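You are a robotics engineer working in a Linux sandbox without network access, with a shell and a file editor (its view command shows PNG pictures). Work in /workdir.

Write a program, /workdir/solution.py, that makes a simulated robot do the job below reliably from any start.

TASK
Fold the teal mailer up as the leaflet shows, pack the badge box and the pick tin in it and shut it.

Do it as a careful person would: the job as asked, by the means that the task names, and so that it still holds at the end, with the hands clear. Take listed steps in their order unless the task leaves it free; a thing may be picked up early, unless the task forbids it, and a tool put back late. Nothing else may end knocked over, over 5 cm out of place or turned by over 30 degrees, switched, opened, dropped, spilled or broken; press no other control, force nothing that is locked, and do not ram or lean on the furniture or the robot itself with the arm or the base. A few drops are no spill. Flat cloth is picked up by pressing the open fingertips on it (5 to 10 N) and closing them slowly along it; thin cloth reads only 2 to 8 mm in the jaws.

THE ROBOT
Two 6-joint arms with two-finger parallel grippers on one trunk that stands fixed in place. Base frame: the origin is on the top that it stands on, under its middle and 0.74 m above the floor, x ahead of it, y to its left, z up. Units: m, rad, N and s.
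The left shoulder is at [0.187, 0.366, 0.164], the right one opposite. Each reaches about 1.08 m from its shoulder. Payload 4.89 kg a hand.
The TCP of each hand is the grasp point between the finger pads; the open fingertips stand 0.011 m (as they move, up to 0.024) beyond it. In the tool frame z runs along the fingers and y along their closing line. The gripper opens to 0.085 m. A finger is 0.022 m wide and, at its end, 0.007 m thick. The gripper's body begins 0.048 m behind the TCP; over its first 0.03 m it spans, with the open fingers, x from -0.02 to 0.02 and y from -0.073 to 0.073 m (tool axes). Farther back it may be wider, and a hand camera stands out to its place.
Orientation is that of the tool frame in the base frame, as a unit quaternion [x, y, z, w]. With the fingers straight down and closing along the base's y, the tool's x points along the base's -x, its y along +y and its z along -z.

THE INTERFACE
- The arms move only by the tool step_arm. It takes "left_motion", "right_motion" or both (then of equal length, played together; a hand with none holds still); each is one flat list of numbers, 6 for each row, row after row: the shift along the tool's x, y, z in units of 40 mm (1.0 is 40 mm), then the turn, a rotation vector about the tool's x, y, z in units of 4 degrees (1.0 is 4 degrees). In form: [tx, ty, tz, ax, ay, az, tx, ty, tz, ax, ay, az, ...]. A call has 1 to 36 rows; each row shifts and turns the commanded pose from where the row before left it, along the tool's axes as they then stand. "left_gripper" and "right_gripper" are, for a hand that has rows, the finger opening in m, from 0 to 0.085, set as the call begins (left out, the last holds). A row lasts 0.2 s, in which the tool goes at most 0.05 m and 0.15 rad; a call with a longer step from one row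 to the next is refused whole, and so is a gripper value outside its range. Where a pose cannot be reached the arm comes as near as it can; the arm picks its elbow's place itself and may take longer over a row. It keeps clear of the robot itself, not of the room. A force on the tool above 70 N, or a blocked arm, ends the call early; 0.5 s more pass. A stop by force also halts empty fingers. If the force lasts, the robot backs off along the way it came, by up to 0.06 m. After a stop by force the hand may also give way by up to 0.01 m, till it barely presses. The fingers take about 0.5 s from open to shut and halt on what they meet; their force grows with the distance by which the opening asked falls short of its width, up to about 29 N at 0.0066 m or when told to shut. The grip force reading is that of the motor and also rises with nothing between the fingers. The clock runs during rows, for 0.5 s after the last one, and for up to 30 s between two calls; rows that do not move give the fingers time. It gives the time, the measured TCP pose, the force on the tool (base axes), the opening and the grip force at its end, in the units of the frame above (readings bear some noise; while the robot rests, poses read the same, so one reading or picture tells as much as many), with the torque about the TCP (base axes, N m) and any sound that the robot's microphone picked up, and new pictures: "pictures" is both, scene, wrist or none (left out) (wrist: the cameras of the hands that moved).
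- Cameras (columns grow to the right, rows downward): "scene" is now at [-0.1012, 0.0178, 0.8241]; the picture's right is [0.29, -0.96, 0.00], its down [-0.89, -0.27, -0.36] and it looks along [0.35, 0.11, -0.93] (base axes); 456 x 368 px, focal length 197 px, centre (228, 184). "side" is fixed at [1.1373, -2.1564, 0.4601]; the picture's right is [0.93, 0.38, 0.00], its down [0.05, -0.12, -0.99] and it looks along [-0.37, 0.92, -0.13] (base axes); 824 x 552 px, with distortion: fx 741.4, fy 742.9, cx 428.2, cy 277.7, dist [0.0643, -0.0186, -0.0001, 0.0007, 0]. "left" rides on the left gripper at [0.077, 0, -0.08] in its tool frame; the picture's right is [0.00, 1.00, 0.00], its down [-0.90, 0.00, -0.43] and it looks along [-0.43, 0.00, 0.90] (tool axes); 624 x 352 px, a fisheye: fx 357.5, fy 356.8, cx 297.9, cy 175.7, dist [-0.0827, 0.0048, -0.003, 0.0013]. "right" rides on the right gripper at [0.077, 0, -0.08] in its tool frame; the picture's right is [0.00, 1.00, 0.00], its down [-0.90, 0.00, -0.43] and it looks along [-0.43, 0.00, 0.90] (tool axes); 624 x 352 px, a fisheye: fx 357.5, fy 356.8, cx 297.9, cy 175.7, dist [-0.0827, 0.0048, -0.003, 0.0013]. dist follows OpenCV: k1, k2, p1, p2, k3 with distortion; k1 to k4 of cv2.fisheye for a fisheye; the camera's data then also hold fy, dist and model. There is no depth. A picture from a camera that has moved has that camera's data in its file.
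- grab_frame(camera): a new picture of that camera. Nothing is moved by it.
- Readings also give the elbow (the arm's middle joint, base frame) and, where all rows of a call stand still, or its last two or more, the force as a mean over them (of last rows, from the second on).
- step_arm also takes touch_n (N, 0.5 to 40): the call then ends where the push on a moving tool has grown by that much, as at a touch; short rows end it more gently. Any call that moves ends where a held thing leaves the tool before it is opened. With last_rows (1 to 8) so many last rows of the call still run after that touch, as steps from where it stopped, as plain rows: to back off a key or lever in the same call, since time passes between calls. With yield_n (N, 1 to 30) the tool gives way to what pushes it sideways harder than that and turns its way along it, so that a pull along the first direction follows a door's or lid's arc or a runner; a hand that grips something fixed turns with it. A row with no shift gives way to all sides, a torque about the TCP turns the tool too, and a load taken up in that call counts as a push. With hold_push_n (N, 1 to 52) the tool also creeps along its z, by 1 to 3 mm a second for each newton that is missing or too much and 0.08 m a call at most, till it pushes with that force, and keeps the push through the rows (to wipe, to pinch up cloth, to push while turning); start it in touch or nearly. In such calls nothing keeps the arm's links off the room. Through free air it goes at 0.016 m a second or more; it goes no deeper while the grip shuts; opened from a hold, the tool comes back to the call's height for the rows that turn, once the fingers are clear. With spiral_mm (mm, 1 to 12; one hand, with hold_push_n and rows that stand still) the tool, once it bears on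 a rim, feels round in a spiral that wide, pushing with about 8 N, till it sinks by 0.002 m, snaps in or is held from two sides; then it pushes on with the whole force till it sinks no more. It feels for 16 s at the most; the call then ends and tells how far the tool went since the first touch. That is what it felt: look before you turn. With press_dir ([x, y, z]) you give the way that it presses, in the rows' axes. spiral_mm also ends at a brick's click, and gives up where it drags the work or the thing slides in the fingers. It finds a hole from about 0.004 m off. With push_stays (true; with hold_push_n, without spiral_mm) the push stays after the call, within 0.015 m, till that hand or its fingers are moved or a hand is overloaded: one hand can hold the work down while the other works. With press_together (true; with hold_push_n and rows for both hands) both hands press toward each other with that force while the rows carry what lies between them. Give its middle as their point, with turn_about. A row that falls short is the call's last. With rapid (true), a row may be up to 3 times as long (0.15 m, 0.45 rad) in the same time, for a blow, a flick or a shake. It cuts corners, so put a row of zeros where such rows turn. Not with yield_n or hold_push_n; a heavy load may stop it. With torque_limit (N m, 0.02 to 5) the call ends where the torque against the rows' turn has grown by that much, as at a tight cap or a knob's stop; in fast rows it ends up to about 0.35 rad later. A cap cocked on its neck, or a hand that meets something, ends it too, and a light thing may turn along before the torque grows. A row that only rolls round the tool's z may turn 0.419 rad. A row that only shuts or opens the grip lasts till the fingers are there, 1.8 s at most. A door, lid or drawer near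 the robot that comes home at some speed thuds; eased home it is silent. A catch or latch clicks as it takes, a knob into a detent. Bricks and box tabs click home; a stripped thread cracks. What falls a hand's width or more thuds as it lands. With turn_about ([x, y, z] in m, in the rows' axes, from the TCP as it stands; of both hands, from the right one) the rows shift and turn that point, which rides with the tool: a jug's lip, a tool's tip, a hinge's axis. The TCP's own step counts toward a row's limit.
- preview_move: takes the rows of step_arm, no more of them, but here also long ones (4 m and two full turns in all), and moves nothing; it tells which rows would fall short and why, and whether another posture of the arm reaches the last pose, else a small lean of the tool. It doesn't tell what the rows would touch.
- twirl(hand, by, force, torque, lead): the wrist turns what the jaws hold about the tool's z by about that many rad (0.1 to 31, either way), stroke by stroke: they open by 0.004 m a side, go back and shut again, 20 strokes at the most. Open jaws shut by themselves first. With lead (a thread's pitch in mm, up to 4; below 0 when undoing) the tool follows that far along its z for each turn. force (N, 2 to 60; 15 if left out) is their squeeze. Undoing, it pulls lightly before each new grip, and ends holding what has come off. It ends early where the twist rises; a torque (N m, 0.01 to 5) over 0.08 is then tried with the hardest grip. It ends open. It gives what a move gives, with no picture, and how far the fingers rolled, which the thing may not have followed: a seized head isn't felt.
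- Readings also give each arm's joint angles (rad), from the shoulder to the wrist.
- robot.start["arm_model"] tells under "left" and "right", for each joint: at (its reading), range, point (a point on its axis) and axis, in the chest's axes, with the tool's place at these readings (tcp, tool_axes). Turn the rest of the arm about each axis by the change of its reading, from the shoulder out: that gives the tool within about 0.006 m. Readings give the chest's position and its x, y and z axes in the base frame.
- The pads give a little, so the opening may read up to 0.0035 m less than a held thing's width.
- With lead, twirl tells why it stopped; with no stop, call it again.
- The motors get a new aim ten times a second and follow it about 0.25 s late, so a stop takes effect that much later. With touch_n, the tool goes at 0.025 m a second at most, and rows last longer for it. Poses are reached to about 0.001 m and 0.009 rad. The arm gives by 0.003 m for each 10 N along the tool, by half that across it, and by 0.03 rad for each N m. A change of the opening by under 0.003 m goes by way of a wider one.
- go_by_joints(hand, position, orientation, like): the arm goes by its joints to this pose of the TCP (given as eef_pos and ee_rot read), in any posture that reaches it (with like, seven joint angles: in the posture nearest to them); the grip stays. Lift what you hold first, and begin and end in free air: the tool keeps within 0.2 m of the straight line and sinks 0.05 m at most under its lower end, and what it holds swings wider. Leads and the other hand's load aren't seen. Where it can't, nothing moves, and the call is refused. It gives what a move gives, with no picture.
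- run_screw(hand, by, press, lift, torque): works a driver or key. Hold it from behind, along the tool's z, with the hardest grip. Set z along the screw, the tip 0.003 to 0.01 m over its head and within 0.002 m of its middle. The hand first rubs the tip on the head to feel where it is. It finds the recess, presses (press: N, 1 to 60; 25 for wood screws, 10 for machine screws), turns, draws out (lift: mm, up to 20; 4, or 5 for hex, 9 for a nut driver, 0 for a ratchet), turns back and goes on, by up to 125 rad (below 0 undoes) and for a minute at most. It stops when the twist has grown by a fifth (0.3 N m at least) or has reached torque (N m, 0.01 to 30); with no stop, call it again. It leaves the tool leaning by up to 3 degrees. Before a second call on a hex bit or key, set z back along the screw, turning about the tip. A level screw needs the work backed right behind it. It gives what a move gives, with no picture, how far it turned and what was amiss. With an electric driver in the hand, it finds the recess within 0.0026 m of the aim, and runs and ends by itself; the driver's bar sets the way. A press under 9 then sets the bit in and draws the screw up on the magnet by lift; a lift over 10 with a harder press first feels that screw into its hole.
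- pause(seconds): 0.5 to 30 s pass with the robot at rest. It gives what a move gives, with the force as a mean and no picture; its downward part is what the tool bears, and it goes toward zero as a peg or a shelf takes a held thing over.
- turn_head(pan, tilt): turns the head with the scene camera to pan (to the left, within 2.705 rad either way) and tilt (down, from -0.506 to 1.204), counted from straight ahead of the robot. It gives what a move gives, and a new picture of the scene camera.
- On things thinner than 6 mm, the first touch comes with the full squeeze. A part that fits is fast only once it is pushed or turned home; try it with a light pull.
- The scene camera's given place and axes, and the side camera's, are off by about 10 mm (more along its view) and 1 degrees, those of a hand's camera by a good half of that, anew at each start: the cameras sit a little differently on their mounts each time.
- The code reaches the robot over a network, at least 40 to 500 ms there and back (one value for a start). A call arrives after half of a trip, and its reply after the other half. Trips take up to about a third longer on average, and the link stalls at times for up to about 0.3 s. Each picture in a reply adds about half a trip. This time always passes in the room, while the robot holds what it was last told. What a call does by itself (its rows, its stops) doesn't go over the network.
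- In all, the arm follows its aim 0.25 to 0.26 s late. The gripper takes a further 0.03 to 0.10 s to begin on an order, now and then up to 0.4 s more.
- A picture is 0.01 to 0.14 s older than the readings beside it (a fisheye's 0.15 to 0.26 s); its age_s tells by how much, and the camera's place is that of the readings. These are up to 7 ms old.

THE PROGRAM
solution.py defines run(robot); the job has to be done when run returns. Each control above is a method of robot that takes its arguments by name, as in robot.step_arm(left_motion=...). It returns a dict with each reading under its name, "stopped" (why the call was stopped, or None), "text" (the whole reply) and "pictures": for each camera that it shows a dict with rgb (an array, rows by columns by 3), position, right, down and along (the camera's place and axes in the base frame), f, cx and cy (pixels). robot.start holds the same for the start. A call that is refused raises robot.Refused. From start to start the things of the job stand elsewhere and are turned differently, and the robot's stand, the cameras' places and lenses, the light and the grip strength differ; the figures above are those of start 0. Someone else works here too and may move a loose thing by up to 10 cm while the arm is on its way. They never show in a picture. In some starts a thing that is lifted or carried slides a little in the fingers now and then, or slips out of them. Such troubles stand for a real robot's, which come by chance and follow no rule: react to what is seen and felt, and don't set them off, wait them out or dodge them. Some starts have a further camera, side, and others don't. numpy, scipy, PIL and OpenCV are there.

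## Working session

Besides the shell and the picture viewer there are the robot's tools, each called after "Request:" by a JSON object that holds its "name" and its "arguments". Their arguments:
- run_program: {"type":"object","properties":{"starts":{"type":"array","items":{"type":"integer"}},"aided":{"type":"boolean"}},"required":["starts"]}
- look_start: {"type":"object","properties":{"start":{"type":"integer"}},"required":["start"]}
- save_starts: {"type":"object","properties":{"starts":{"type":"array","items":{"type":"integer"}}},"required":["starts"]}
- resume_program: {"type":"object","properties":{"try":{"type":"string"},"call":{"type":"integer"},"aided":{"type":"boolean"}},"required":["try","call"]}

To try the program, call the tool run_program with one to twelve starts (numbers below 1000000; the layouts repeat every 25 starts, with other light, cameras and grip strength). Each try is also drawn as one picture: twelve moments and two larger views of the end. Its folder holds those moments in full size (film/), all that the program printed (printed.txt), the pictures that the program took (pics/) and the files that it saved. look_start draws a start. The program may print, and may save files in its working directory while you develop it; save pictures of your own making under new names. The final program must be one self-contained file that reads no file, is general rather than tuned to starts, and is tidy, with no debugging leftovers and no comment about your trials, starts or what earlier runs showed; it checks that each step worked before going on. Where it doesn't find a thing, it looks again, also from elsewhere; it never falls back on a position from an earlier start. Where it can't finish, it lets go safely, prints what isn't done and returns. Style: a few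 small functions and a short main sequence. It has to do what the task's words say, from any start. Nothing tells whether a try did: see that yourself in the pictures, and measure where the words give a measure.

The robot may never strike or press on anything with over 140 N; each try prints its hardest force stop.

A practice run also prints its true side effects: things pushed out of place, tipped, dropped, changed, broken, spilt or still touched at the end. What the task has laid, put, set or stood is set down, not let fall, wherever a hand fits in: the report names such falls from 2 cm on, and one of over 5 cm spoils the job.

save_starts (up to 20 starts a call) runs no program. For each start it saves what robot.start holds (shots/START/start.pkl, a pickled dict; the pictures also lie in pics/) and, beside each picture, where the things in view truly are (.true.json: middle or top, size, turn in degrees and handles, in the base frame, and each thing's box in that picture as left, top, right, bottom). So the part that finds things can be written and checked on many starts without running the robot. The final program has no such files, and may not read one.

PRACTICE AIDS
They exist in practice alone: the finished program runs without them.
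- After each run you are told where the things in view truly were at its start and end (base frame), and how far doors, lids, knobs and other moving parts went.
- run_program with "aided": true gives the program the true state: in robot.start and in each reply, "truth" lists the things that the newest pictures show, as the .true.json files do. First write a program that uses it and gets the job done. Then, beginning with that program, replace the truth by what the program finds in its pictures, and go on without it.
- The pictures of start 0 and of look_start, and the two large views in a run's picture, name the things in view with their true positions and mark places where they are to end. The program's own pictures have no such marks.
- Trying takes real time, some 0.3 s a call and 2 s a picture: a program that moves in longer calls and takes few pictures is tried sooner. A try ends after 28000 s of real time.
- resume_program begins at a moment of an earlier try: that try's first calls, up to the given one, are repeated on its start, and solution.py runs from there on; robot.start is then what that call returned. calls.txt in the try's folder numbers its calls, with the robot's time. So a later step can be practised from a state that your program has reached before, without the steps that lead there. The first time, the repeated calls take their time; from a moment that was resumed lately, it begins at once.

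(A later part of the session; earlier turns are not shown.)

```bash
cd /workdir; ls; wc -l kin.py rig.py model.py moves.py job.py dev.py lab.py solution.py; cat model.py; cat moves.py
```

```text
dev.py
job.py
kin.py
lab.py
lib0.py
mock.py
model.py
moves.py
pics
rect.py
rig.py
runs
sheet.py
shots
solution.py
start0
tmp
tops.py
   52 kin.py
  218 rig.py
   78 model.py
  301 moves.py
   53 job.py
   73 dev.py
   22 lab.py
    7 solution.py
  804 total
def mirrored(half):
    return half + [(-x, y) for x, y in reversed(half)]


def arc(x, y, radius, first, last):
    return [(x + radius * np.cos(a), y + radius * np.sin(a)) for a in np.radians(np.linspace(first, last, 5))]


def blank():
    """The flat mailer in mm. For each panel: its parent, a point of its crease, its direction, its outline."""
    panels = {
        "base": (None, None, None, mirrored([(83, -52.5), (83, 52.5)])),
        "front": ("base", (0, -52.5), (0, -1), mirrored(arc(0, -111, 11, 90, 0) + [(80.5, -111), (80.5, -52.5)])),
        "back": ("base", (0, 52.5), (0, 1), mirrored([(80.5, 52.5), (80.5, 111.5)])),
        "lid": ("back", (0, 111.5), (0, 1), mirrored([(72.5, 111.5), (72.5, 213.5)])),
        "tuck": ("lid", (0, 213.5), (0, 1), mirrored([(67.5, 213.5)] + arc(47.5, 246, 20, 0, 90))),
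    }
    ear = [(79.5, 55.5), (124, 55.5), (128, 59.5), (128, 92.5), (103, 107), (79.5, 108.5)]
    sides = {
        "front ear": ("front", 79.5, [(x, -y) for x, y in ear]),
        "back ear": ("back", 79.5, ear),
        "wing": ("lid", 72.4, [(72.4, 114), (84.4, 116.5), (99.4, 126.5), (112.4, 141.5), (122, 157.5),
                               (122, 189.5), (72.4, 205.5)]),
        "outer": ("base", 83, [(83, -53.5), (142.5, -53.5), (142.5, 53.5), (83, 53.5)]),
        "top": ("outer", 142.5, [(142.5, -53.5), (149, -53.5), (149, 53.5), (142.5, 53.5)]),
        "inner": ("top", 149, [(149, -50), (206.5, -46.5), (206.5, 46.5), (149, 50)]),
    }
    for side, mark in ((1, "+"), (-1, "-")):
        for name, (parent, x, outline) in sides.items():
            parent += mark if parent in sides else ""
            panels[name + mark] = (parent, (side * x, 0), (side, 0), [(side * a, b) for a, b in outline])
    return panels


PANELS = blank()
CREASES = [name for name in PANELS if name != "base"]


def turned(axis, degrees):
    return Rotation.from_rotvec(np.multiply(axis, np.radians(degrees))).as_matrix()


def placed(angles):
    """For each panel, the rotation and shift that take its flat mid-plane to its folded place (mm)."""
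    out = {"base": (np.eye(3), 1.5 * UP)}
    for name in CREASES:
        parent, point, (dx, dy), _ = PANELS[name]
        R, t = out[parent]
        fold, point = turned((dy, -dx, 0), angles.get(name, 0.0)), np.array([*point, 0.0])
        out[name] = R @ fold, t + R @ (point - fold @ point)
    return out


class Frame:
    """Where something lies on the table; its own points are in mm."""

    def __init__(self, x, y, yaw):
        self.origin, self.yaw = np.array([x, y, 0.0]), yaw
        self.R = turned(UP, yaw)

    def point(self, p):
        return self.origin + np.asarray(p, float) @ self.R.T / 1000

    def local(self, p):
        return (p - self.origin) @ self.R * 1000


def surface(angles, names=PANELS):
    """Points spread over panels of the folded mailer (mm)."""
    points, places = [], placed(angles)
    for name in names:
        R, t = places[name]
        outline = np.array(PANELS[name][3], np.float32)
        low, high = outline.min(0), outline.max(0)
        grid = itertools.product(*(np.linspace(a, b, int((b - a) / 22) + 2) for a, b in zip(low, high)))
        flat = [p for p in grid if cv2.pointPolygonTest(outline, p, True) > -4]
        points.append(np.array(flat) @ R[:, :2].T + t)
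    return np.vstack(points)
X, Y = np.eye(3)[:2]


class Stroke:
    """Poses of the fingertips' middle in the mailer's frame (mm), their opening, and how to go there."""

    def __init__(self, poses, gap=0, **how):
        self.poses, self.gap, self.how = [(np.asarray(p, float), R) for p, R in poses], gap / 1000, how

    def tcp(self):
        p, R = (np.array(v) for v in zip(*self.poses))
        return p / 1000 - R[:, :, 2] * reach(self.gap), R


def attitude(camera, lean=(0, 0, 0)):
    """Tool axes: fingers down with the camera toward a direction, then the wrist leaned by a vector of degrees."""
    return turned(np.cross(UP, lean), 1) @ np.column_stack([camera, np.cross(camera, UP), -UP])


def heading(u, degrees, v=UP):
    return u * np.cos(np.radians(degrees)) + v * np.sin(np.radians(degrees))


def on(panel, angles, flat):
    """Where a point of the flat blank comes to lie."""
    R, t = placed(angles)[panel]
    return R @ flat + t


def kept(degrees):
    """What remains of a fold once the card has sprung back."""
    return 0.6 * np.sign(degrees) * max(abs(degrees) - 14, 0)


class Finger:
    """The shut fingers at work on a flap: out points to its free edge, tilt leans them along its crease."""

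    def __init__(self, out, camera, tilt=0):
        self.out, self.upright = out, attitude(camera, np.cross(UP, out) * tilt)
        self.half = np.abs(out @ self.upright[:, :2]) @ [11, 6.5]
        self.rise = np.abs(self.upright[2, :2]) @ [11, 6.5]

    def at(self, point, lean=0.0, gap=0.0):
        """The pose that has the leading edge of the fingertips at a point, but not below the table."""
        turn = turned(np.cross(UP, self.out), lean)
        point = np.maximum(point, [-999, -999, 2 * self.half * np.sin(np.radians(lean)) + 0.2])
        return point + turn @ ((self.half + gap / 2) * self.out + self.rise * UP), turn @ self.upright

    def behind(self, edge, slope, lean, depth=17):
        """The pose that bears on a flap from behind, given its free edge and its slope."""
        return self.at(edge - depth * heading(self.out, max(slope, 90 - lean)), lean)

    def meet(self, edge):
        """Feel for the cut edge of a flat flap and press on it."""
        start = edge + 6 * self.out
        return [Stroke([self.at(start + z * UP) for z in (70, 12, 3)], step=0.03, settle=True),
                Stroke([self.at(start), self.at(edge + 3 * self.out)], step=0.003, settle=True),
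                Stroke([self.at(edge - 5 * self.out)], step=0.0007, touch_n=3, feel=True),
                self.pressing([self.at(edge)] * 5)]

    def pressing(self, poses):
        return Stroke(poses, hold_push_n=16, press_dir=-self.out, relative=True)

    def pry(self, edge, rise):
        """Lift a flat flap by its cut edge until it stays off the table."""
        out = self.out
        return self.meet(edge(0)) + [
            self.pressing([self.at(edge(a) + heading(out, a + 90)) for a in range(0, rise + 1, 3)]),
            Stroke([self.at(edge(rise) + 12 * heading(out, rise)), self.at(edge(0) + 12 * out + 35 * UP)], step=0.02)]

    def scoop(self, edge, lean):
        """Come down beside a lifted edge."""
        return Stroke([self.at(edge * [1, 1, 0] + d * self.out + z * UP, lean) for d, z in ((16, 40), (8, 3))],
                      step=0.02, settle=True)


def ramp(value, *corners):
    return float(np.interp(value, corners[::2], corners[1::2]))


def flap_strokes(panel, x, camera, tilt, peak):
    """Pry up the front wall or the tuck, get behind it and fold it over."""
    out, tip = (-Y, -111) if panel == "front" else (Y, 266)
    finger = Finger(out, camera, tilt)
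    edge = lambda a: on(panel, {panel: a}, [x, tip, -1.5])
    lean = lambda a: ramp(a, 25, 1, 85, 22, 130, 22, 160, 5) if panel == "front" else 1
    behind = lambda a: finger.behind(edge(a), a, lean(a), ramp(a, 80, 17, 120, 8))
    return finger.pry(edge, 45) + [
        finger.scoop(edge(0), 1),
        Stroke([behind(a) for a in np.arange(12, 71, 8)], touch_n=18),
        Stroke([behind(a) for a in np.linspace(80, peak - 20, 6)]),
        Stroke([behind(a) for a in np.linspace(peak - 15, peak, 4)], touch_n=12, feel=None, dwell=10 * (panel == "front")),
        Stroke([behind(a) for a in np.linspace(peak - 15, peak / 2, 5)]
               + [finger.at(edge(peak / 2) + 15 * out + 30 * UP, lean(peak / 2))], step=0.02)]


def back_strokes(facing, tilt):
    """Pinch the raised tuck, and by it turn the lid and the back wall over like a page."""
    upright = attitude(facing * X, tilt * X)
    rise = abs(upright[2, 0]) * 11
    beside = lambda y, z: ((0, y, z + rise), upright)

    def grip(back, along=0):
        turn = turned(X, ramp(back, 50, 0, 142, 42))
        root = on("lid", {"back": back, "lid": ramp(back, 0, 0, 8, 10)}, [0, 213.5, 0])
        return root + turn @ UP * (3 + rise + along), turn @ upright

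    return [Stroke([beside(232, z) for z in (85, 20, 8)], 56, step=0.03, settle=True),
            Stroke([beside(232, 8), beside(221, 4.5)], 38, touch_n=20),
            Stroke([beside(221, 4.5), beside(213.5, 4.5)], 20, touch_n=20),
            Stroke([grip(0)] * 3, 0),
            Stroke([grip(a) for a in np.linspace(0, 142, 30)], 0, dwell=10),
            Stroke([grip(a) for a in np.linspace(142, 78, 8)], 0),
            Stroke([grip(78), grip(78), grip(78, 75)], 40, step=0.03)]


def ear_strokes(wall, side, angles, camera, outward, forward, peak=165):
    """Sweep an ear into the box with the shut fingers."""
    panel, inward = f"{wall} ear{'+' if side > 0 else '-'}", -np.array([*PANELS[wall][2], 0.0])
    root = on(wall, angles, [side * 79.5, 0, 0] - inward * 72)

    def pose(a, height=0):
        R = attitude(camera, side * X * ramp(a, 45, outward, 110, outward / 3) + inward * ramp(a, 20, 0, 90, forward * 0.8, 170, forward))
        push = heading(side * X, a + 90, inward)
        half = 11 * abs(push @ R[:, 0]) + 7.5 * abs(push @ R[:, 1]) + 1.5
        return root + 37 * heading(side * X, a, inward) - half * push - height * R[:, 2], R

    first = angles.get(panel, 0) - 20
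    return [Stroke([pose(first, 70), pose(first)], step=0.02),
            Stroke([pose(a) for a in np.linspace(first, peak, 17)] + [pose(peak)] * 2, step=0.012),
            Stroke([pose(a) for a in np.linspace(peak, 75, 5)] + [pose(75, 70)], step=0.02)]


def square_strokes(side, facing, angles):
    """Nudge the back wall, by the top of the tuck, and the front wall upright."""
    R, F = attitude(facing * side * X), attitude(facing * side * X, -20 * Y)
    top = lambda back, z=0: (on("tuck", angles | {"back": back}, [side * 45, 246, 0]) + 8 * Y + z * UP, R)
    front = lambda y, z: ((side * 60, y, z), F)
    return [Stroke([top(58, 65), top(58), top(75), top(92), top(92), top(75), top(75, 55)], step=0.02),
            Stroke([((side * 60, -90, 250), F), front(-95, 90), front(-92, 45), front(-74, 45)], step=0.03),
            Stroke([front(-63, 45)], step=0.003),
            Stroke([front(-85, 45), front(-90, 95)], step=0.02)]


def wall_strokes(side, facing):
    """Raise a side wall and crease its inner wall over and down with the shut fingers."""
    out, creases = side * X, [name + "+-"[side < 0] for name in ("outer", "top", "inner")]
    finger = Finger(out, facing * out, -8 * side)
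    spot = lambda x, *a: on(creases[2 * (x > 149)], dict(zip(creases, a)), [side * x, 0, -1.5])
    behind = lambda lean, *a: finger.behind(spot(206.5, *a), sum(a), lean)
    toe = lambda x, z, lean: finger.at(x * out + z * UP, lean)
    heel = lambda x, z, lean: finger.at(x * out + z * UP - 2 * finger.half * heading(out, -lean), lean)
    return finger.pry(lambda a: spot(206.5, 0, min(15, a / 2), max(a - 15, a / 2)), 57) + [
        finger.scoop(spot(206.5), 1),
        Stroke([behind(1, 0, 0, 17), behind(1, 1, 5, 26), behind(10, 5, 8, 32), behind(25, 10, 8, 32)], touch_n=18),
        Stroke([finger.at(spot(147, a), ramp(a, 40, 36, 88, 22)) for a in np.linspace(20, 88, 12)], step=0.015),
        Stroke([toe(76, 77, 20), toe(64, 80, 12), toe(60, 75, 4), toe(61, 69, 0)], touch_n=20),
        Stroke([toe(61, 69, 0)] * 20, hold_push_n=26, press_dir=-UP),
        Stroke([heel(62, 60, -8), heel(53, 42, -12), heel(55, 28, -12), heel(63, 17, -12)], step=0.008),
        Stroke([heel(72, 13, -12)], touch_n=15, feel=None, dwell=6),
        Stroke([heel(55, 28, -12), heel(53, 42, -12), toe(45, 110, 0)], step=0.015)]


def lock_strokes(side, facing):
    """Catch the creased side wall between the fingers, squeeze it and press it home with the palm."""
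    out = side * X

    def fork(x, z, gap, lean=0, y=30, tilt=34):
        """The pose that has the outer fingertip at x, z."""
        finger = Finger(out, facing * Y, -side * tilt)
        return finger.at(x * out + y * Y + z * UP - (gap + 6.5) * heading(out, -lean), lean, gap)

    wide = lambda x, z, gap=85: fork(x, z, gap, 34, 0, 15)
    return [Stroke([wide(150, 110), wide(140, 36)], 85, step=0.03),
            Stroke([wide(114, 36), wide(99, 43), wide(85, 46)], 85, step=0.01),
            Stroke([wide(85, 46, 65)] * 2, 65),
            Stroke([wide(85, 46, 45)] * 2, 45),
            Stroke([fork(85, 46, 45, 20, 12, 24), fork(85, 44, 45, 8, 24, 30), fork(85, 36, 45)], 45, touch_n=20),
            Stroke([fork(85, 27, 36)] * 2, 36),
            Stroke([fork(85, 22, 27)] * 2, 27),
            Stroke([fork(85, 20, 19)] * 2, 19),
            Stroke([fork(85, 20, 19)] * 8, 19, hold_push_n=25, press_dir=-UP, push_stays=True),
            Stroke([fork(85, 20, 10)] * 4, 10, relative=True),
            Stroke([fork(85, 20, 10)] * 8, 10, hold_push_n=40, press_dir=-UP, relative=True),
            Stroke([fork(85, 20, 10)] * 4, 4, relative=True),
            Stroke([fork(85, 20, 10)] * 8, 4, hold_push_n=45, press_dir=-UP, relative=True),
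            Stroke([fork(85, z, 11) for z in (24, 24, 90)], 26, step=0.02)]


class Move:
    """One piece of work: ways for one hand to do it, and spots where the other may hold the mailer down."""

    def __init__(self, plans, spots=(), angles=None, later=(), margin=0.004):
        raised = lambda shapes: np.array([p for shape in shapes for p in surface(shape) if p[2] > 8]).reshape(-1, 3)
        self.plans, self.holds = plans, None
        self.keys = [[(*(v[[0, len(v) // 2, -1]] for v in s.tcp()), s.gap) for s in plan] for plan in plans]
        self.standing, self.swept = raised([angles or {}]), raised([(angles or {}) | a for a in ({}, *later)])
        if spots:
            leans = [0 * X] + [heading(X, a, Y) * by for by in (17, 33) for a in range(0, 360, 45)]
            axes = [attitude(heading(X, a, Y), lean) for lean in leans for a in range(0, 360, 45)]
            holds = Stroke([((x, y, 3 + abs(R[2, :2]) @ [11, 6.5]), R) for R in axes for x, y in spots])
            room = clear_of(hand_capsules(*holds.tcp(), 0), LINK_RADII[8:], self.swept / 1000)
            self.holds = Stroke([pose for pose, r in zip(holds.poses, room) if r > min(margin, room.max() - 0.002)])

    def cast(self, arms, frame, clutter, enough=0.03):
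        """The roomiest choice for a place of the mailer: room, working hand, its strokes, the holding pose."""
        def postures(hand, p, R, gap, card):
            q = arms[hand].joints(frame.point(p * 1000), frame.R @ R)
            links = capsules(arms[hand], q, gap)
            room = np.minimum(freedom(arms[hand], q, links), clear_of(links[:, 3:], LINK_RADII[3:], clutter))
            room = np.minimum(room, clear_of(links[:, 3:8], LINK_RADII[3:8], frame.point(card[card[:, 2] > 70])))
            return links, np.nan_to_num(room, nan=-1.0)

        ways = []
        for hand, (plan, keys) in itertools.product(HANDS, zip(self.plans, self.keys)):
            p, R = (np.concatenate([key[i] for key in keys]) for i in (0, 1))
            links, room = postures(hand, p, R, max(key[2] for key in keys), self.standing)
            ways.append((min(room.min(), enough), hand, plan, links))
        ways.sort(key=lambda way: -way[0])
        if self.holds is None:
            return (*ways[0][:3], None)
        best = (-1.0, None, None, None)
        holders = {hand: postures(hand, *self.holds.tcp(), 0, self.swept) for hand in HANDS}
        for room, hand, plan, links in ways:
            others, free = holders[HANDS[hand == "left"]]
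            fit = np.flatnonzero(free > best[0])
            if room <= max(best[0], 0) or not len(fit):
                continue
            free = np.minimum(free[fit], room)
            for pose in links[::2]:
                free = np.minimum(free, apart(others[fit, 2:], LINK_RADII[2:], pose[2:], LINK_RADII[2:]))
                fit, free = fit[free > max(best[0], -0.01)], free[free > max(best[0], -0.01)]
            if len(fit):
                best = (free.max(), hand, plan, self.holds.poses[fit[free.argmax()]])
        return best


def tuck_move(angles):
    styles = itertools.product((Y, -Y), (0, 15, -15))
    return Move([flap_strokes("tuck", 0, *style, 100) for style in styles], [(0, 125), (0, 150)], angles, [{"tuck": 100}])


def back_move(angles):
    styles = itertools.product((1, -1), (0, 15, -15))
    later = [{"back": a, "lid": 10, "tuck": 0} for a in range(60, 150, 7)]
    return Move([back_strokes(*style) for style in styles], [(137, -20), (-137, -20)], angles, later, 0.013)


def front_move(angles, side):
    styles = itertools.product((Y, -Y), (0, -15 * side))
    later = [{"front": a} for a in range(73, 150, 18)]
    return Move([flap_strokes("front", side * 66, *style, 155) for style in styles], [(side * 105, 25), (side * 120, 20)], angles, later)


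def ear_move(angles, wall, side):
    lean, cameras = ((42, 36), (-30, 0, 45)) if wall == "back" else ((10, 8), (-45, 0, 45, 90))
    plans = [ear_strokes(wall, side, angles, heading(side * X, a, -Y), *lean) for a in cameras]
    return Move(plans, [(-side * x, y) for x in (25, 50) for y in (-15, 5)], angles)


def wall_move(angles, side):
    return Move([square_strokes(side, a, angles) + wall_strokes(side, a) + lock_strokes(side, b) for a in (1, -1) for b in (1, -1)],
                [(-side * x, y) for x in (25, 45) for y in (-15, 5)], angles)


def carried(frame, path, pose):
    """A pose that rides with the mailer along a path, in the frame that the mailer has now."""
    return [(frame.local(place.point(pose[0])), frame.R.T @ place.R @ pose[1]) for place in path]


def slide_move(frame, path):
    """Pinch the flat blank between two of its slots and slide it along a path."""
    plans = []
    for side, lean, facing in itertools.product((1, -1), repeat=3):
        R = attitude(facing * X, 30 * lean * X)
        grip = lambda z: (np.array([side * 76.8 + 0.9 * lean, 0, z]) - 11 * lean * facing * R[:, 0], R)
        way = carried(frame, path, grip(1))
        plans.append([Stroke([grip(60), grip(14), grip(6)], 48, step=0.03, settle=True),
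                      Stroke([grip(1)], 48, step=0.003),
                      Stroke([grip(1)] * 3, 28),
                      Stroke(way, 28, step=0.02, turn=0.09),
                      Stroke(way[-1:] * 2 + carried(frame, path[-1:], grip(60)), 42, step=0.03)])
    return Move(plans)


def shift_move(frame, path, angles):
    """Pinch the front wall and slide the box along a path."""
    plans = []
    for side, facing in itertools.product((1, -1), repeat=2):
        grip = lambda z: (on("front", angles, [side * 28, -95, 0]) + z * UP, attitude(facing * X))
        way = carried(frame, path, grip(0))
        plans.append([Stroke([grip(70), grip(0)], 36, step=0.03),
                      Stroke([grip(0)] * 3, 0),
                      Stroke(way, 0, step=0.02, turn=0.09),
                      Stroke(way[-1:] * 2 + carried(frame, path[-1:], grip(70)), 30, step=0.03)])
    return Move(plans)


def between(a, b, turn):
    """Places on the way from one place of the mailer to another, turning by so many degrees."""
    return [Frame(*(a.origin + t * (b.origin - a.origin))[:2], a.yaw + t * turn) for t in np.linspace(0, 1, 17)]
```

```bash
cd /workdir; cat kin.py rig.py job.py dev.py solution.py
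```

```text
import numpy as np
from scipy.spatial.transform import Rotation
UP = np.array([0.0, 0.0, 1.0])
def unit(v):
    v = np.asarray(v, float)
    return v / np.linalg.norm(v, axis=-1, keepdims=True)
def dot(a, b):
    return (a * b).sum(-1)
class Arm:
    def __init__(self, model, chest):
        p = np.array(model["point"]) + chest
        axis = np.array(model["axis"])
        self.base = p[0]
        self.flip = np.array([1.0, axis[0][2], 1.0])
        across = unit(axis[1]) * self.flip[1]
        flat = lambda v: np.linalg.norm(v - across * (v @ across))
        self.upper, self.fore = flat(p[3] - p[1]), flat(p[4] - p[3])
        self.offset = (p[5] - p[0]) @ across
        self.link = (p[6] - p[5]) @ unit(axis[5]) * -self.flip[1]
        self.tool = (model["tcp"] + chest - p[5]) @ np.array(model["tool_axes"])[2]
        self.range = np.array(model["range"])[[0, 1, 3, 4, 5, 6]]
    def joints(self, p, R):
        x, z = R[..., 0] * self.flip, R[..., 2] * self.flip
        w = (p - self.base) * self.flip - self.tool * z
        with np.errstate(invalid="ignore"):
            pan = np.arctan2(w[..., 1], w[..., 0]) - np.arcsin(self.offset / np.hypot(w[..., 0], w[..., 1]))
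            f = np.stack([np.cos(pan), np.sin(pan), 0 * pan], -1)
            n = np.cross(UP, f)
            u = unit(np.cross(z, n))
            a, b = dot(w - self.link * u, f), (w - self.link * u)[..., 2]
            elbow = np.arccos((a * a + b * b - self.upper ** 2 - self.fore ** 2) / (2 * self.upper * self.fore))
        lift = np.arctan2(a, b) - np.arctan2(self.fore * np.sin(elbow), self.upper + self.fore * np.cos(elbow))
        pitch = np.arctan2(-u[..., 2], dot(u, f))
        roll = np.arctan2(-dot(x, np.cross(z, u)), -dot(x, u))
        return np.stack([pan, lift, elbow, lift + elbow - pitch, np.arccos(dot(z, n)), roll], -1)
    def chain(self, q):
        c = lambda a: np.cos(a)[..., None]
        s = lambda a: np.sin(a)[..., None]
        pan, lift, elbow, wrist, swing, roll = np.moveaxis(q, -1, 0)
        f = np.stack([np.cos(pan), np.sin(pan), 0 * pan], -1)
        n = np.cross(UP, f)
        pitch = lift + elbow - wrist
        u = f * c(pitch) - UP * s(pitch)
        z = -(f * s(pitch) + UP * c(pitch)) * s(swing) + n * c(swing)
        x = -u * c(roll) - np.cross(z, u) * s(roll)
        e = self.upper * (f * s(lift) + UP * c(lift))
        w1 = e + self.fore * (f * s(lift + elbow) + UP * c(lift + elbow))
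        w2 = w1 + self.offset * n
        w3 = w2 + self.link * u
        pts = np.stack([0 * n, self.offset * n, e + self.offset * n, e, w1, w2, w3, w3 + self.tool * z], -2)
        x, z = x * self.flip, z * self.flip
        return self.base + pts * self.flip, np.stack([x, np.cross(z, x), z], -1)
HANDS = ("left", "right")
LINK_RADII = np.array([70, 65, 58, 63, 48, 51, 51, 45, 40, 20, 12, 12, 25]) / 1000
POST = np.array([[[0, 0, 0], [0, 0, 0.22]], [[0, 0, 0.22], [-0.1, 0, 0.8]],
                 [[0, 0, 0.08], [0.05, 0, 0.08]], [[-0.1, 0, 0.78], [-0.1, 0, 0.84]]], float)
POST_RADII = np.array([0.045, 0.032, 0.032, 0.11])
JOINT_PACE = np.array([3.0, 3.0, 2.5, 1.5, 1.2, 1.0])
JOINT_SPREAD = np.array([0.4, 0.25, 0.3, 0.4, 0.2, 0.6])
ASIDE = [(0.42, 0.42, 0.36), (0.4, 0.58, 0.27)]


class Stuck(Exception):
    """A step cannot be carried out as planned."""


def reach(gap):
    """How far the fingertips stand beyond the TCP at an opening."""
    return np.sqrt(0.0575 ** 2 - (gap / 2 - 0.0055) ** 2) - 0.033


def hand_capsules(p, R, gap):
    """End points of the capsules that enclose the gripper's body, knuckles, fingers and camera."""
    wide, tip = 0.043 + 0.14 * gap, gap / 2 + 0.002
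    ends = [[(0, 0, -0.16), (0, 0, -0.09)], [(0, -wide, -0.068), (0, wide, -0.068)],
            [(0, -tip, 0.005), (0, -wide, -0.06)], [(0, tip, 0.005), (0, wide, -0.06)],
            [(0.03, 0, -0.12), (0.08, 0, -0.095)]]
    return p[..., None, None, :] + np.einsum("...ij,cej->...cei", R, ends)


def capsules(arm, q, gap):
    """End points of the capsules that enclose an arm, from its column to its hand camera."""
    P, R = arm.chain(q)
    hand = hand_capsules(P[..., 7, :], R, gap)
    line = np.concatenate([P[..., :1, :] * [1, 1, 0], P[..., :7, :], hand[..., 0, :1, :]], -2)
    return np.concatenate([np.stack([line[..., :-1, :], line[..., 1:, :]], -2), hand], -3)


def clear_of(links, radii, points):
    """Least distance between a set of capsules and a cloud of points."""
    if not len(points):
        return np.ones(links.shape[:-3])
    a, d = links[..., 0, :], links[..., 1, :] - links[..., 0, :]
    along, dd = d @ points.T - dot(d, a)[..., None], dot(d, d)[..., None]
    t = np.clip(along / dd, 0, 1)
    square = dot(points, points) - 2 * a @ points.T + dot(a, a)[..., None] - 2 * t * along + t * t * dd
    return (np.sqrt(np.abs(square.min(-1))) - radii).min(-1)


def apart(a, radii_a, b, radii_b):
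    """Least distance between two sets of capsules."""
    p, q = a[..., :, None, 0, :], b[..., None, :, 0, :]
    d, e, r = a[..., :, None, 1, :] - p, b[..., None, :, 1, :] - q, p - q
    dd, ee, de, dr, er = dot(d, d), dot(e, e) + 1e-12, dot(d, e), dot(d, r), dot(e, r)
    s = np.clip((de * er - ee * dr) / (dd * ee - de * de + 1e-12), 0, 1)
    t = np.clip((de * s + er) / ee, 0, 1)
    s = np.clip((de * t - dr) / dd, 0, 1)
    between = np.linalg.norm(r + s[..., None] * d - t[..., None] * e, axis=-1)
    return (between - radii_a[:, None] - radii_b).min((-2, -1))


def freedom(arm, q, links):
    """Room left to the joint limits, the head post and the arm's own lower links, in metres."""
    limits = np.minimum(q - arm.range[:, 0], arm.range[:, 1] - q).min(-1) * 0.2
    bent = (np.sin(q[..., 4]) - 0.3) * 0.2
    post = apart(links[..., 2:, :, :], LINK_RADII[2:], POST, POST_RADII)
    own = apart(links[..., 6:, :, :], LINK_RADII[6:], links[..., :3, :, :], LINK_RADII[:3])
    return np.nan_to_num(np.min([limits, bent, post, own], 0), nan=-1.0)


class Rig:
    """Both arms: keeps the commanded poses, plans free moves and sends rows."""

    def __init__(self, robot, model):
        self.robot, self.last = robot, robot.start
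        chest = np.array(robot.start["chest position"])
        self.arms = {h: Arm(model[h], chest) for h in HANDS}
        self.gap = {h: min(max(robot.start[h + "_finger_gap"], 0.0), 0.085) for h in HANDS}
        self.aim = {h: self.pose(h) for h in HANDS}
        self.things = np.zeros((0, 3))
        self.random = np.random.default_rng(0)

    def pose(self, hand):
        return np.array(self.last[hand + "_eef_pos"]), Rotation.from_quat(self.last[hand + "_ee_rot"]).as_matrix()

    def force(self, hand):
        return np.array(self.last[hand + "_force"])

    def rows(self, hand, way, step, turn):
        p, R = self.aim[hand]
        rows = []
        for q, Q in way:
            twist = Rotation.from_matrix(R.T @ Q).as_rotvec()
            n = max(1, int(np.ceil(max(np.linalg.norm(q - p) / step, np.linalg.norm(twist) / turn))))
            shift, spin = (q - p) / n, Rotation.from_rotvec(twist / n).as_matrix()
            for _ in range(n):
                row = np.r_[R.T @ shift / 0.04, twist / n / np.radians(4)]
                p, R = p + shift, R @ spin
                rows.append((row, (p, R)))
        return rows

    def follow(self, hand, way, gap=None, step=0.045, turn=0.14, **options):
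        """Lead the TCP through poses. Returns why it was stopped, or None."""
        if gap is not None:
            self.gap[hand] = float(gap)
        rows = self.rows(hand, way, step, turn)
        for i in range(0, len(rows), 36):
            part = rows[i:i + 36]
            motion = {hand + "_motion": [float(v) for row, _ in part for v in row], hand + "_gripper": self.gap[hand]}
            self.last = self.robot.step_arm(**motion, **options)
            self.aim[hand] = part[-1][1]
            missed = np.linalg.norm(self.pose(hand)[0] - self.aim[hand][0]) > 0.02
            if "hold_push_n" in options:
                self.aim[hand], missed = self.pose(hand), False
            if self.last["stopped"] or missed:
                self.aim[hand] = self.pose(hand)
                return self.last["stopped"] or "fell short"
        return None

    def wait(self, hand, rows=2, gap=None, **options):
        return self.follow(hand, [self.aim[hand]] * rows, gap, **options)

    def settle(self, hand, within=0.0008):
        """In free air, take out the difference between the commanded and the measured pose."""
        goal = self.aim[hand]
        for _ in range(2):
            p, R = self.pose(hand)
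            if np.linalg.norm(p - goal[0]) < within and np.abs(R - goal[1]).max() < 0.012:
                return
            self.aim[hand] = p, R
            self.follow(hand, [goal])

    def room(self, hand, q, gap, others):
        """Room around the arm, in metres, for each posture in q."""
        arm = self.arms[hand]
        links = capsules(arm, q, gap)
        room = np.minimum(freedom(arm, q, links), apart(links[:, 2:], LINK_RADII[2:], others, LINK_RADII))
        room = np.minimum(room, (links[:, 4:, :, 2].min(-1) - LINK_RADII[4:]).min(-1))
        room = np.minimum(room, clear_of(links[:, 4:], LINK_RADII[4:] + 0.005, self.things))
        return np.nan_to_num(room, nan=-1.0)

    def route(self, hand, poses, gap, others):
        """Postures of a clear way between two poses, found by growing a tree of ways from each; or None."""
        arm = self.arms[hand]
        ends = np.array([arm.joints(*pose) for pose in poses])
        tight = self.room(hand, ends, gap, others)
        if not np.isfinite(ends).all() or tight[1] < -0.012:
            return None
        length = lambda a, b: np.linalg.norm((b - a) * JOINT_PACE, axis=-1)
        line = lambda a, b: np.linspace(a, b, int(length(a, b) / 0.07) + 2)[1:]

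        def clear(a, b):
            q = line(a, b)
            need = np.minimum(0.02, (tight + 0.02 * length(q[:, None], ends)).min(1) - 0.003)
            return all((self.room(hand, q[i::6], gap, others) >= need[i::6]).all() for i in range(min(6, len(q))))

        trees, lifts = [[[q]] for q in ends], (0, 0.05, 0.11, 0.2)
        for i in range(500):
            side, (p, R) = i % 2, poses[i % 2]
            if i < 2 * len(lifts):
                way, q = trees[side][0], arm.joints(p + UP * lifts[i // 2], R)
            else:
                way = trees[side][self.random.integers(len(trees[side]))]
                pull = (ends[1 - side] - way[-1]) * self.random.uniform(0, 0.5)
                q = way[-1] + self.random.uniform(0.1, 1) * (pull + self.random.normal(0, 1, 6) * JOINT_SPREAD)
            if not np.isfinite(q).all() or not clear(way[-1], q):
                continue
            trees[side].append(way + [q])
            rest = min(trees[1 - side], key=lambda other: length(other[-1], q))
            if clear(q, rest[-1]):
                corners, out = (way + [q] + rest[::-1])[::1 - 2 * side], []
                while len(corners) > 1:
                    skip = next((k for k in range(len(corners) - 1, 1, -1) if clear(corners[0], corners[k])), 1)
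                    out.append(line(corners[0], corners[skip]))
                    corners = corners[skip:]
                return np.vstack(out)
        return None

    def sequence(self, stops, at, seen):
        """Moves of one arm at a time that bring both to their last stop, by way of the others if need be."""
        if all(at[hand] == len(stops[hand]) - 1 for hand in HANDS):
            return []
        for back, (hand, other) in itertools.product((1, 2, 3), (HANDS, HANDS[::-1])):
            then = at | {hand: len(stops[hand]) - back}
            if then[hand] <= at[hand] or then in seen:
                continue
            (start, gap), (goal, new_gap) = stops[hand][at[hand]], stops[hand][then[hand]]
            pose, other_gap = stops[other][at[other]]
            others = capsules(self.arms[other], self.arms[other].joints(*pose), other_gap)
            q = self.route(hand, (start, goal), max(gap, new_gap), others)
            if q is not None:
                seen.append(then)
                rest = self.sequence(stops, then, seen)
                if rest is not None:
                    return [(hand, q, goal, new_gap)] + rest
        return None

    def travel(self, hand, postures, goal, gap):
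        P, R = self.arms[hand].chain(postures)
        way, (p, Q) = [], self.aim[hand]
        for i in range(len(P) - 1):
            if np.linalg.norm(P[i + 1, -1] - p) > 0.045 or np.trace(Q.T @ R[i + 1]) < 1 + 2 * np.cos(0.14):
                p, Q = P[i, -1], R[i]
                way.append((p, Q))
        return self.follow(hand, way + [goal], gap)

    def arrange(self, goals):
        """Bring the hands through free air to their goals, each a pose and an opening; one with none goes aside."""
        for _ in range(3):
            stops = {}
            for hand, side in zip(HANDS, (1, -1)):
                now, goal = (self.aim[hand], self.gap[hand]), goals.get(hand)
                aside = [((np.multiply(p, [1, side, 1]), np.diag([-1.0, 1, -1])), now[1]) for p in ASIDE]
                stops[hand] = [now] + aside + [goal] * bool(goal)
                if np.allclose(np.vstack(now[0]), np.vstack(stops[hand][-1][0])) and now[1] == stops[hand][-1][1]:
                    stops[hand] = [now]
            moves = self.sequence(stops, dict.fromkeys(HANDS, 0), [])
            if moves is not None and not any(self.travel(*move) for move in moves):
                return
        raise Stuck("there is no clear way for the arms")
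class Job(Rig):
    """The robot, and what it knows of the mailer and of the things around it."""

    def __init__(self, robot, model):
        super().__init__(robot, model)
        self.frame, self.angles, self.clutter = None, {}, np.zeros((0, 3))

    def way(self, stroke):
        p, R = stroke.tcp()
        return list(zip(self.frame.point(p * 1000), self.frame.R @ R))

    def go(self, goals):
        """Take the hands round the mailer and all else to their goals."""
        self.things = np.vstack([self.clutter, self.frame.point(surface(self.angles))])
        self.arrange(goals)

    def play(self, hand, stroke):
        how, way = dict(stroke.how), self.way(stroke)
        settle, feel, dwell = how.pop("settle", False), how.pop("feel", False), how.pop("dwell", 0)
        if how.pop("relative", False):
            self.aim[hand] = way[0]
        if "press_dir" in how:
            how["press_dir"] = (how["press_dir"] @ stroke.poses[0][1]).tolist()
        why = self.follow(hand, way, stroke.gap, **how)
        if why and "held thing" in why:
            why = self.follow(hand, way[-1:], **how)
        if feel is not None and feel != bool(why):
            raise Stuck(f"the {hand} hand {why[:90] if why else 'felt nothing'}")
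        if settle:
            self.settle(hand)
        if dwell:
            self.last = self.robot.pause(seconds=dwell)

    def perform(self, move):
        room, hand, plan, hold = move.cast(self.arms, self.frame, self.clutter)
        if room < 0:
            raise Stuck("the arms have no room")
        other = HANDS[hand == "left"]
        goals = {hand: (self.way(plan[0])[0], plan[0].gap)}
        if hold:
            p, R = hold
            above = Stroke([(p - 40 * R[:, 2], R)], step=0.03)
            goals[other] = (self.way(above)[0], 0)
        self.go(goals)
        if hold:
            self.play(other, Stroke([(p - 14 * R[:, 2], R), (p + 3 * UP, R)], step=0.03, settle=True))
            self.play(other, Stroke([(p + 3 * UP, R)] * 5, hold_push_n=42, push_stays=True, press_dir=-UP))
        for stroke in plan:
            self.play(hand, stroke)
        if hold:
            self.follow(other, self.way(above), step=0.03)
            self.aim[other] = self.pose(other)
        return hand
exec(open('/workdir/lab.py').read()); exec(open('/workdir/job.py').read())
TN={'front wall':'front','back wall':'back','lid':'lid','tuck flap':'tuck'}
for _w,_m in(('left','-'),('right','+')):
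    for _a,_b in(('front ear','front ear'),('back ear','back ear'),('outer wall','outer'),('wall top','top'),('inner wall','inner'),('lid wing','wing')): TN[f'{_w} {_a}']=_b+_m
SH={n:{'front':'F','back':'B','front ear':'eF','back ear':'eB','outer':'o','top':'t','inner':'i','wing':'w'}.get(n.rstrip('+-'),n.rstrip('+-'))+n[len(n.rstrip('+-')):] for n in CREASES}
def angles(r): return {TN[t['name'][12:]]:t['now'] for t in r.get('truth',[]) if 'moves' in t and t['name'][12:] in TN}
def thing(r,n):
    for t in r.get('truth',[]):
        if t['name']==n: return t
def fit_truth(r,old=None):
    A=[];B=[];ys=[]; PIV={'front':(0,-52.5),'back':(0,52.5),'outer-':(-83,0),'outer+':(83,0)}
    for t in r.get('truth',[]):
        n=TN.get(t['name'][12:]) if 'moves' in t else None
        if t['name']=='teal mailer': A.append((0,0));B.append(t['centre'][:2]); ys.append((t['yaw'],0.7))
        elif n in PIV: A.append(PIV[n]);B.append(t['pivot'][:2])
        if n in('outer+','outer-'): ys.append((np.degrees(np.arctan2(t['axis'][1],t['axis'][0]))+(90 if n=='outer+' else -90),1.5))
    if not ys: return old
    A=np.array(A)/1000;B=np.array(B); a=A-A.mean(0); q=B-B.mean(0)
    if len(A)>2: ys.append((np.degrees(np.arctan2((a[:,0]*q[:,1]-a[:,1]*q[:,0]).sum(),(a*q).sum())),1.))
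    yaw=np.degrees(np.angle(sum(w*np.exp(1j*np.radians(y)) for y,w in ys)))
    return Frame(*(B.mean(0)-turned(UP,yaw)[:2,:2]@A.mean(0)),yaw)
def fv(v,k=0): return '('+' '.join(f'{x:.{k}f}' for x in v)+')'
class D(Job):
    def __init__(s,robot,A=None,cams=('scene',)):
        Job.__init__(s,robot,_st['arm_model']); s.gap={h:g*(g>0.005) for h,g in s.gap.items()}; s.plan=[]; s.prev={}; s.A=dict(A or {}); s.t0=time.time(); s.verbose=True; s.cams=cams; s.n=0; s.look(); s.prev=dict(s.A)
    def snap(s,*cams):
        T={t['name']:t for t in s.last.get('truth',[])}
        for c in cams: T.update({t['name']:t for t in s.robot.grab_frame(camera=c)['truth']})
        s.last=dict(s.last,truth=list(T.values())); s.A.update(angles(s.last))
    def look(s):
        s.snap(*s.cams); s.frame=fit_truth(s.last,s.frame); s.angles=dict(s.A); s.prev=dict(s.A)
        print('M',fv(s.frame.origin[:2],3),round(s.frame.yaw,1),' '.join(f'{SH[k]}={v:.0f}' for k,v in sorted(s.A.items()) if abs(v)>1.5),f"t={s.last['time_s']:.0f}")
    def at(s,h):
        p,R=s.pose(h); return s.frame.local(p+R[:,2]*reach(s.last[h+'_finger_gap']))
    def show(s,tag,h):
        r=s.last; m=thing(r,'teal mailer'); s.A.update(angles(r))
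        ch={k:v for k,v in s.A.items() if abs(v-s.prev.get(k,0))>1.9}; s.prev.update(ch)
        mv=s.frame.local(np.array(m['centre']))[:2] if m else np.zeros(2); dy=(m['yaw']-s.frame.yaw+180)%360-180 if m else 0
        print(tag,h[0]+'!'*bool(r.get('stopped')),fv(s.at(h)),f"g{r[h+'_finger_gap']*1000:.0f}",'F'+fv(s.frame.R.T@s.force(h),s.dec),' '.join(f'{SH[k]}={v:.0f}' for k,v in sorted(ch.items())),(fv(mv)+f'{dy:.0f}/{m["tilt"]:.0f}') if m and (np.abs(mv).max()>1.5 or abs(dy)>1.5 or m['tilt']>0) else '',*[l[:80] for l in r['text'].split('\n') if 'click' in l or 'thud' in l],*([r['stopped'][:70]] if r.get('stopped') and 'as was asked' not in r['stopped'] else []))
    def go(s,goals):
        Job.go(s,goals); [s.sync(h) for h in goals]; s.wrist and s.snap(list(goals)[0]); A=angles(s.last); ch={k:v for k,v in A.items() if abs(v-s.prev.get(k,0))>3}
        if ch: print('  TRAVEL CHANGED',ch)
    SYNC=True; dec=0; wrist=False; shots=(); shotcams=('left','right')
    def sync(s,h):
        if not s.SYNC: return
        p,R=s.aim[h]
        try: s.last=s.robot.go_by_joints(hand=h,position=p.tolist(),orientation=Rotation.from_matrix(R).as_quat().tolist(),like=list(s.last[h+'_joint angles']))
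        except s.robot.Refused as e: print('sync refused',str(e)[:100]); return
        d=np.linalg.norm(s.pose(h)[0]-p)
        if d>0.0012: print('sync off',round(d*1000,1))
    def play(s,h,st):
        try:
            Job.play(s,h,st)
            if st.how.get('settle') and st.poses[-1][0][2]>2.5: s.sync(h)
        finally:
            s.n+=1
            if st in s.plan and s.plan.index(st) in s.shots:
                for c in s.shotcams: cv2.imwrite(f'shot{s.plan.index(st):02d}{c}.png',s.robot.grab_frame(camera=c)['pictures'][c]['rgb'][...,::-1])
                s.robot.grab_frame(camera='scene')
            if s.verbose and (not s.plan or st in s.plan or 'push_stays' in st.how): s.show(s.plan.index(st) if st in s.plan else 'H',h)
    def do(s,name,move,verbose=True):
        c=move.cast(s.arms,s.frame,s.clutter); s.verbose=verbose; s.plan=c[2] or []
        print('==',name,round(c[0]*1000),c[1],c[2] and move.plans.index(c[2]),c[3] and (fv(c[3][0]),fv(-c[3][1][:2,2],2)))
        h=s.perform(move); s.look(); return h
    def to(s,x,y,yaw,flat=True,turn=None):
        b=Frame(x,y,yaw); path=between(s.frame,b,(yaw-s.frame.yaw+180)%360-180 if turn is None else turn)
        s.do('move',slide_move(s.frame,path) if flat else shift_move(s.frame,path,s.angles),False)
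    def done(s): print('real',round(time.time()-s.t0),'sim',s.last['time_s'])
EARS={'front':72,'back':68,'lid':5,'tuck':6}|{w+' ear'+m:82 for w in('front','back') for m in'+-'}

import os,re
START=int((re.findall(r'start(\d+)',os.getcwd()) or [4])[0]); V=START//25
A43={'front':72,'back':72,'lid':6,'tuck':6,'front ear-':86,'back ear-':81}
exec(open('/workdir/dev.py').read())
def run(robot):
  x=D(robot,A43); x.shots=(19,22,26,30); x.shotcams=('right',)
  try:
    x.do('w-',wall_move(x.angles,-1))
  except Stuck as e: print('STUCK',e)
  x.done()
```

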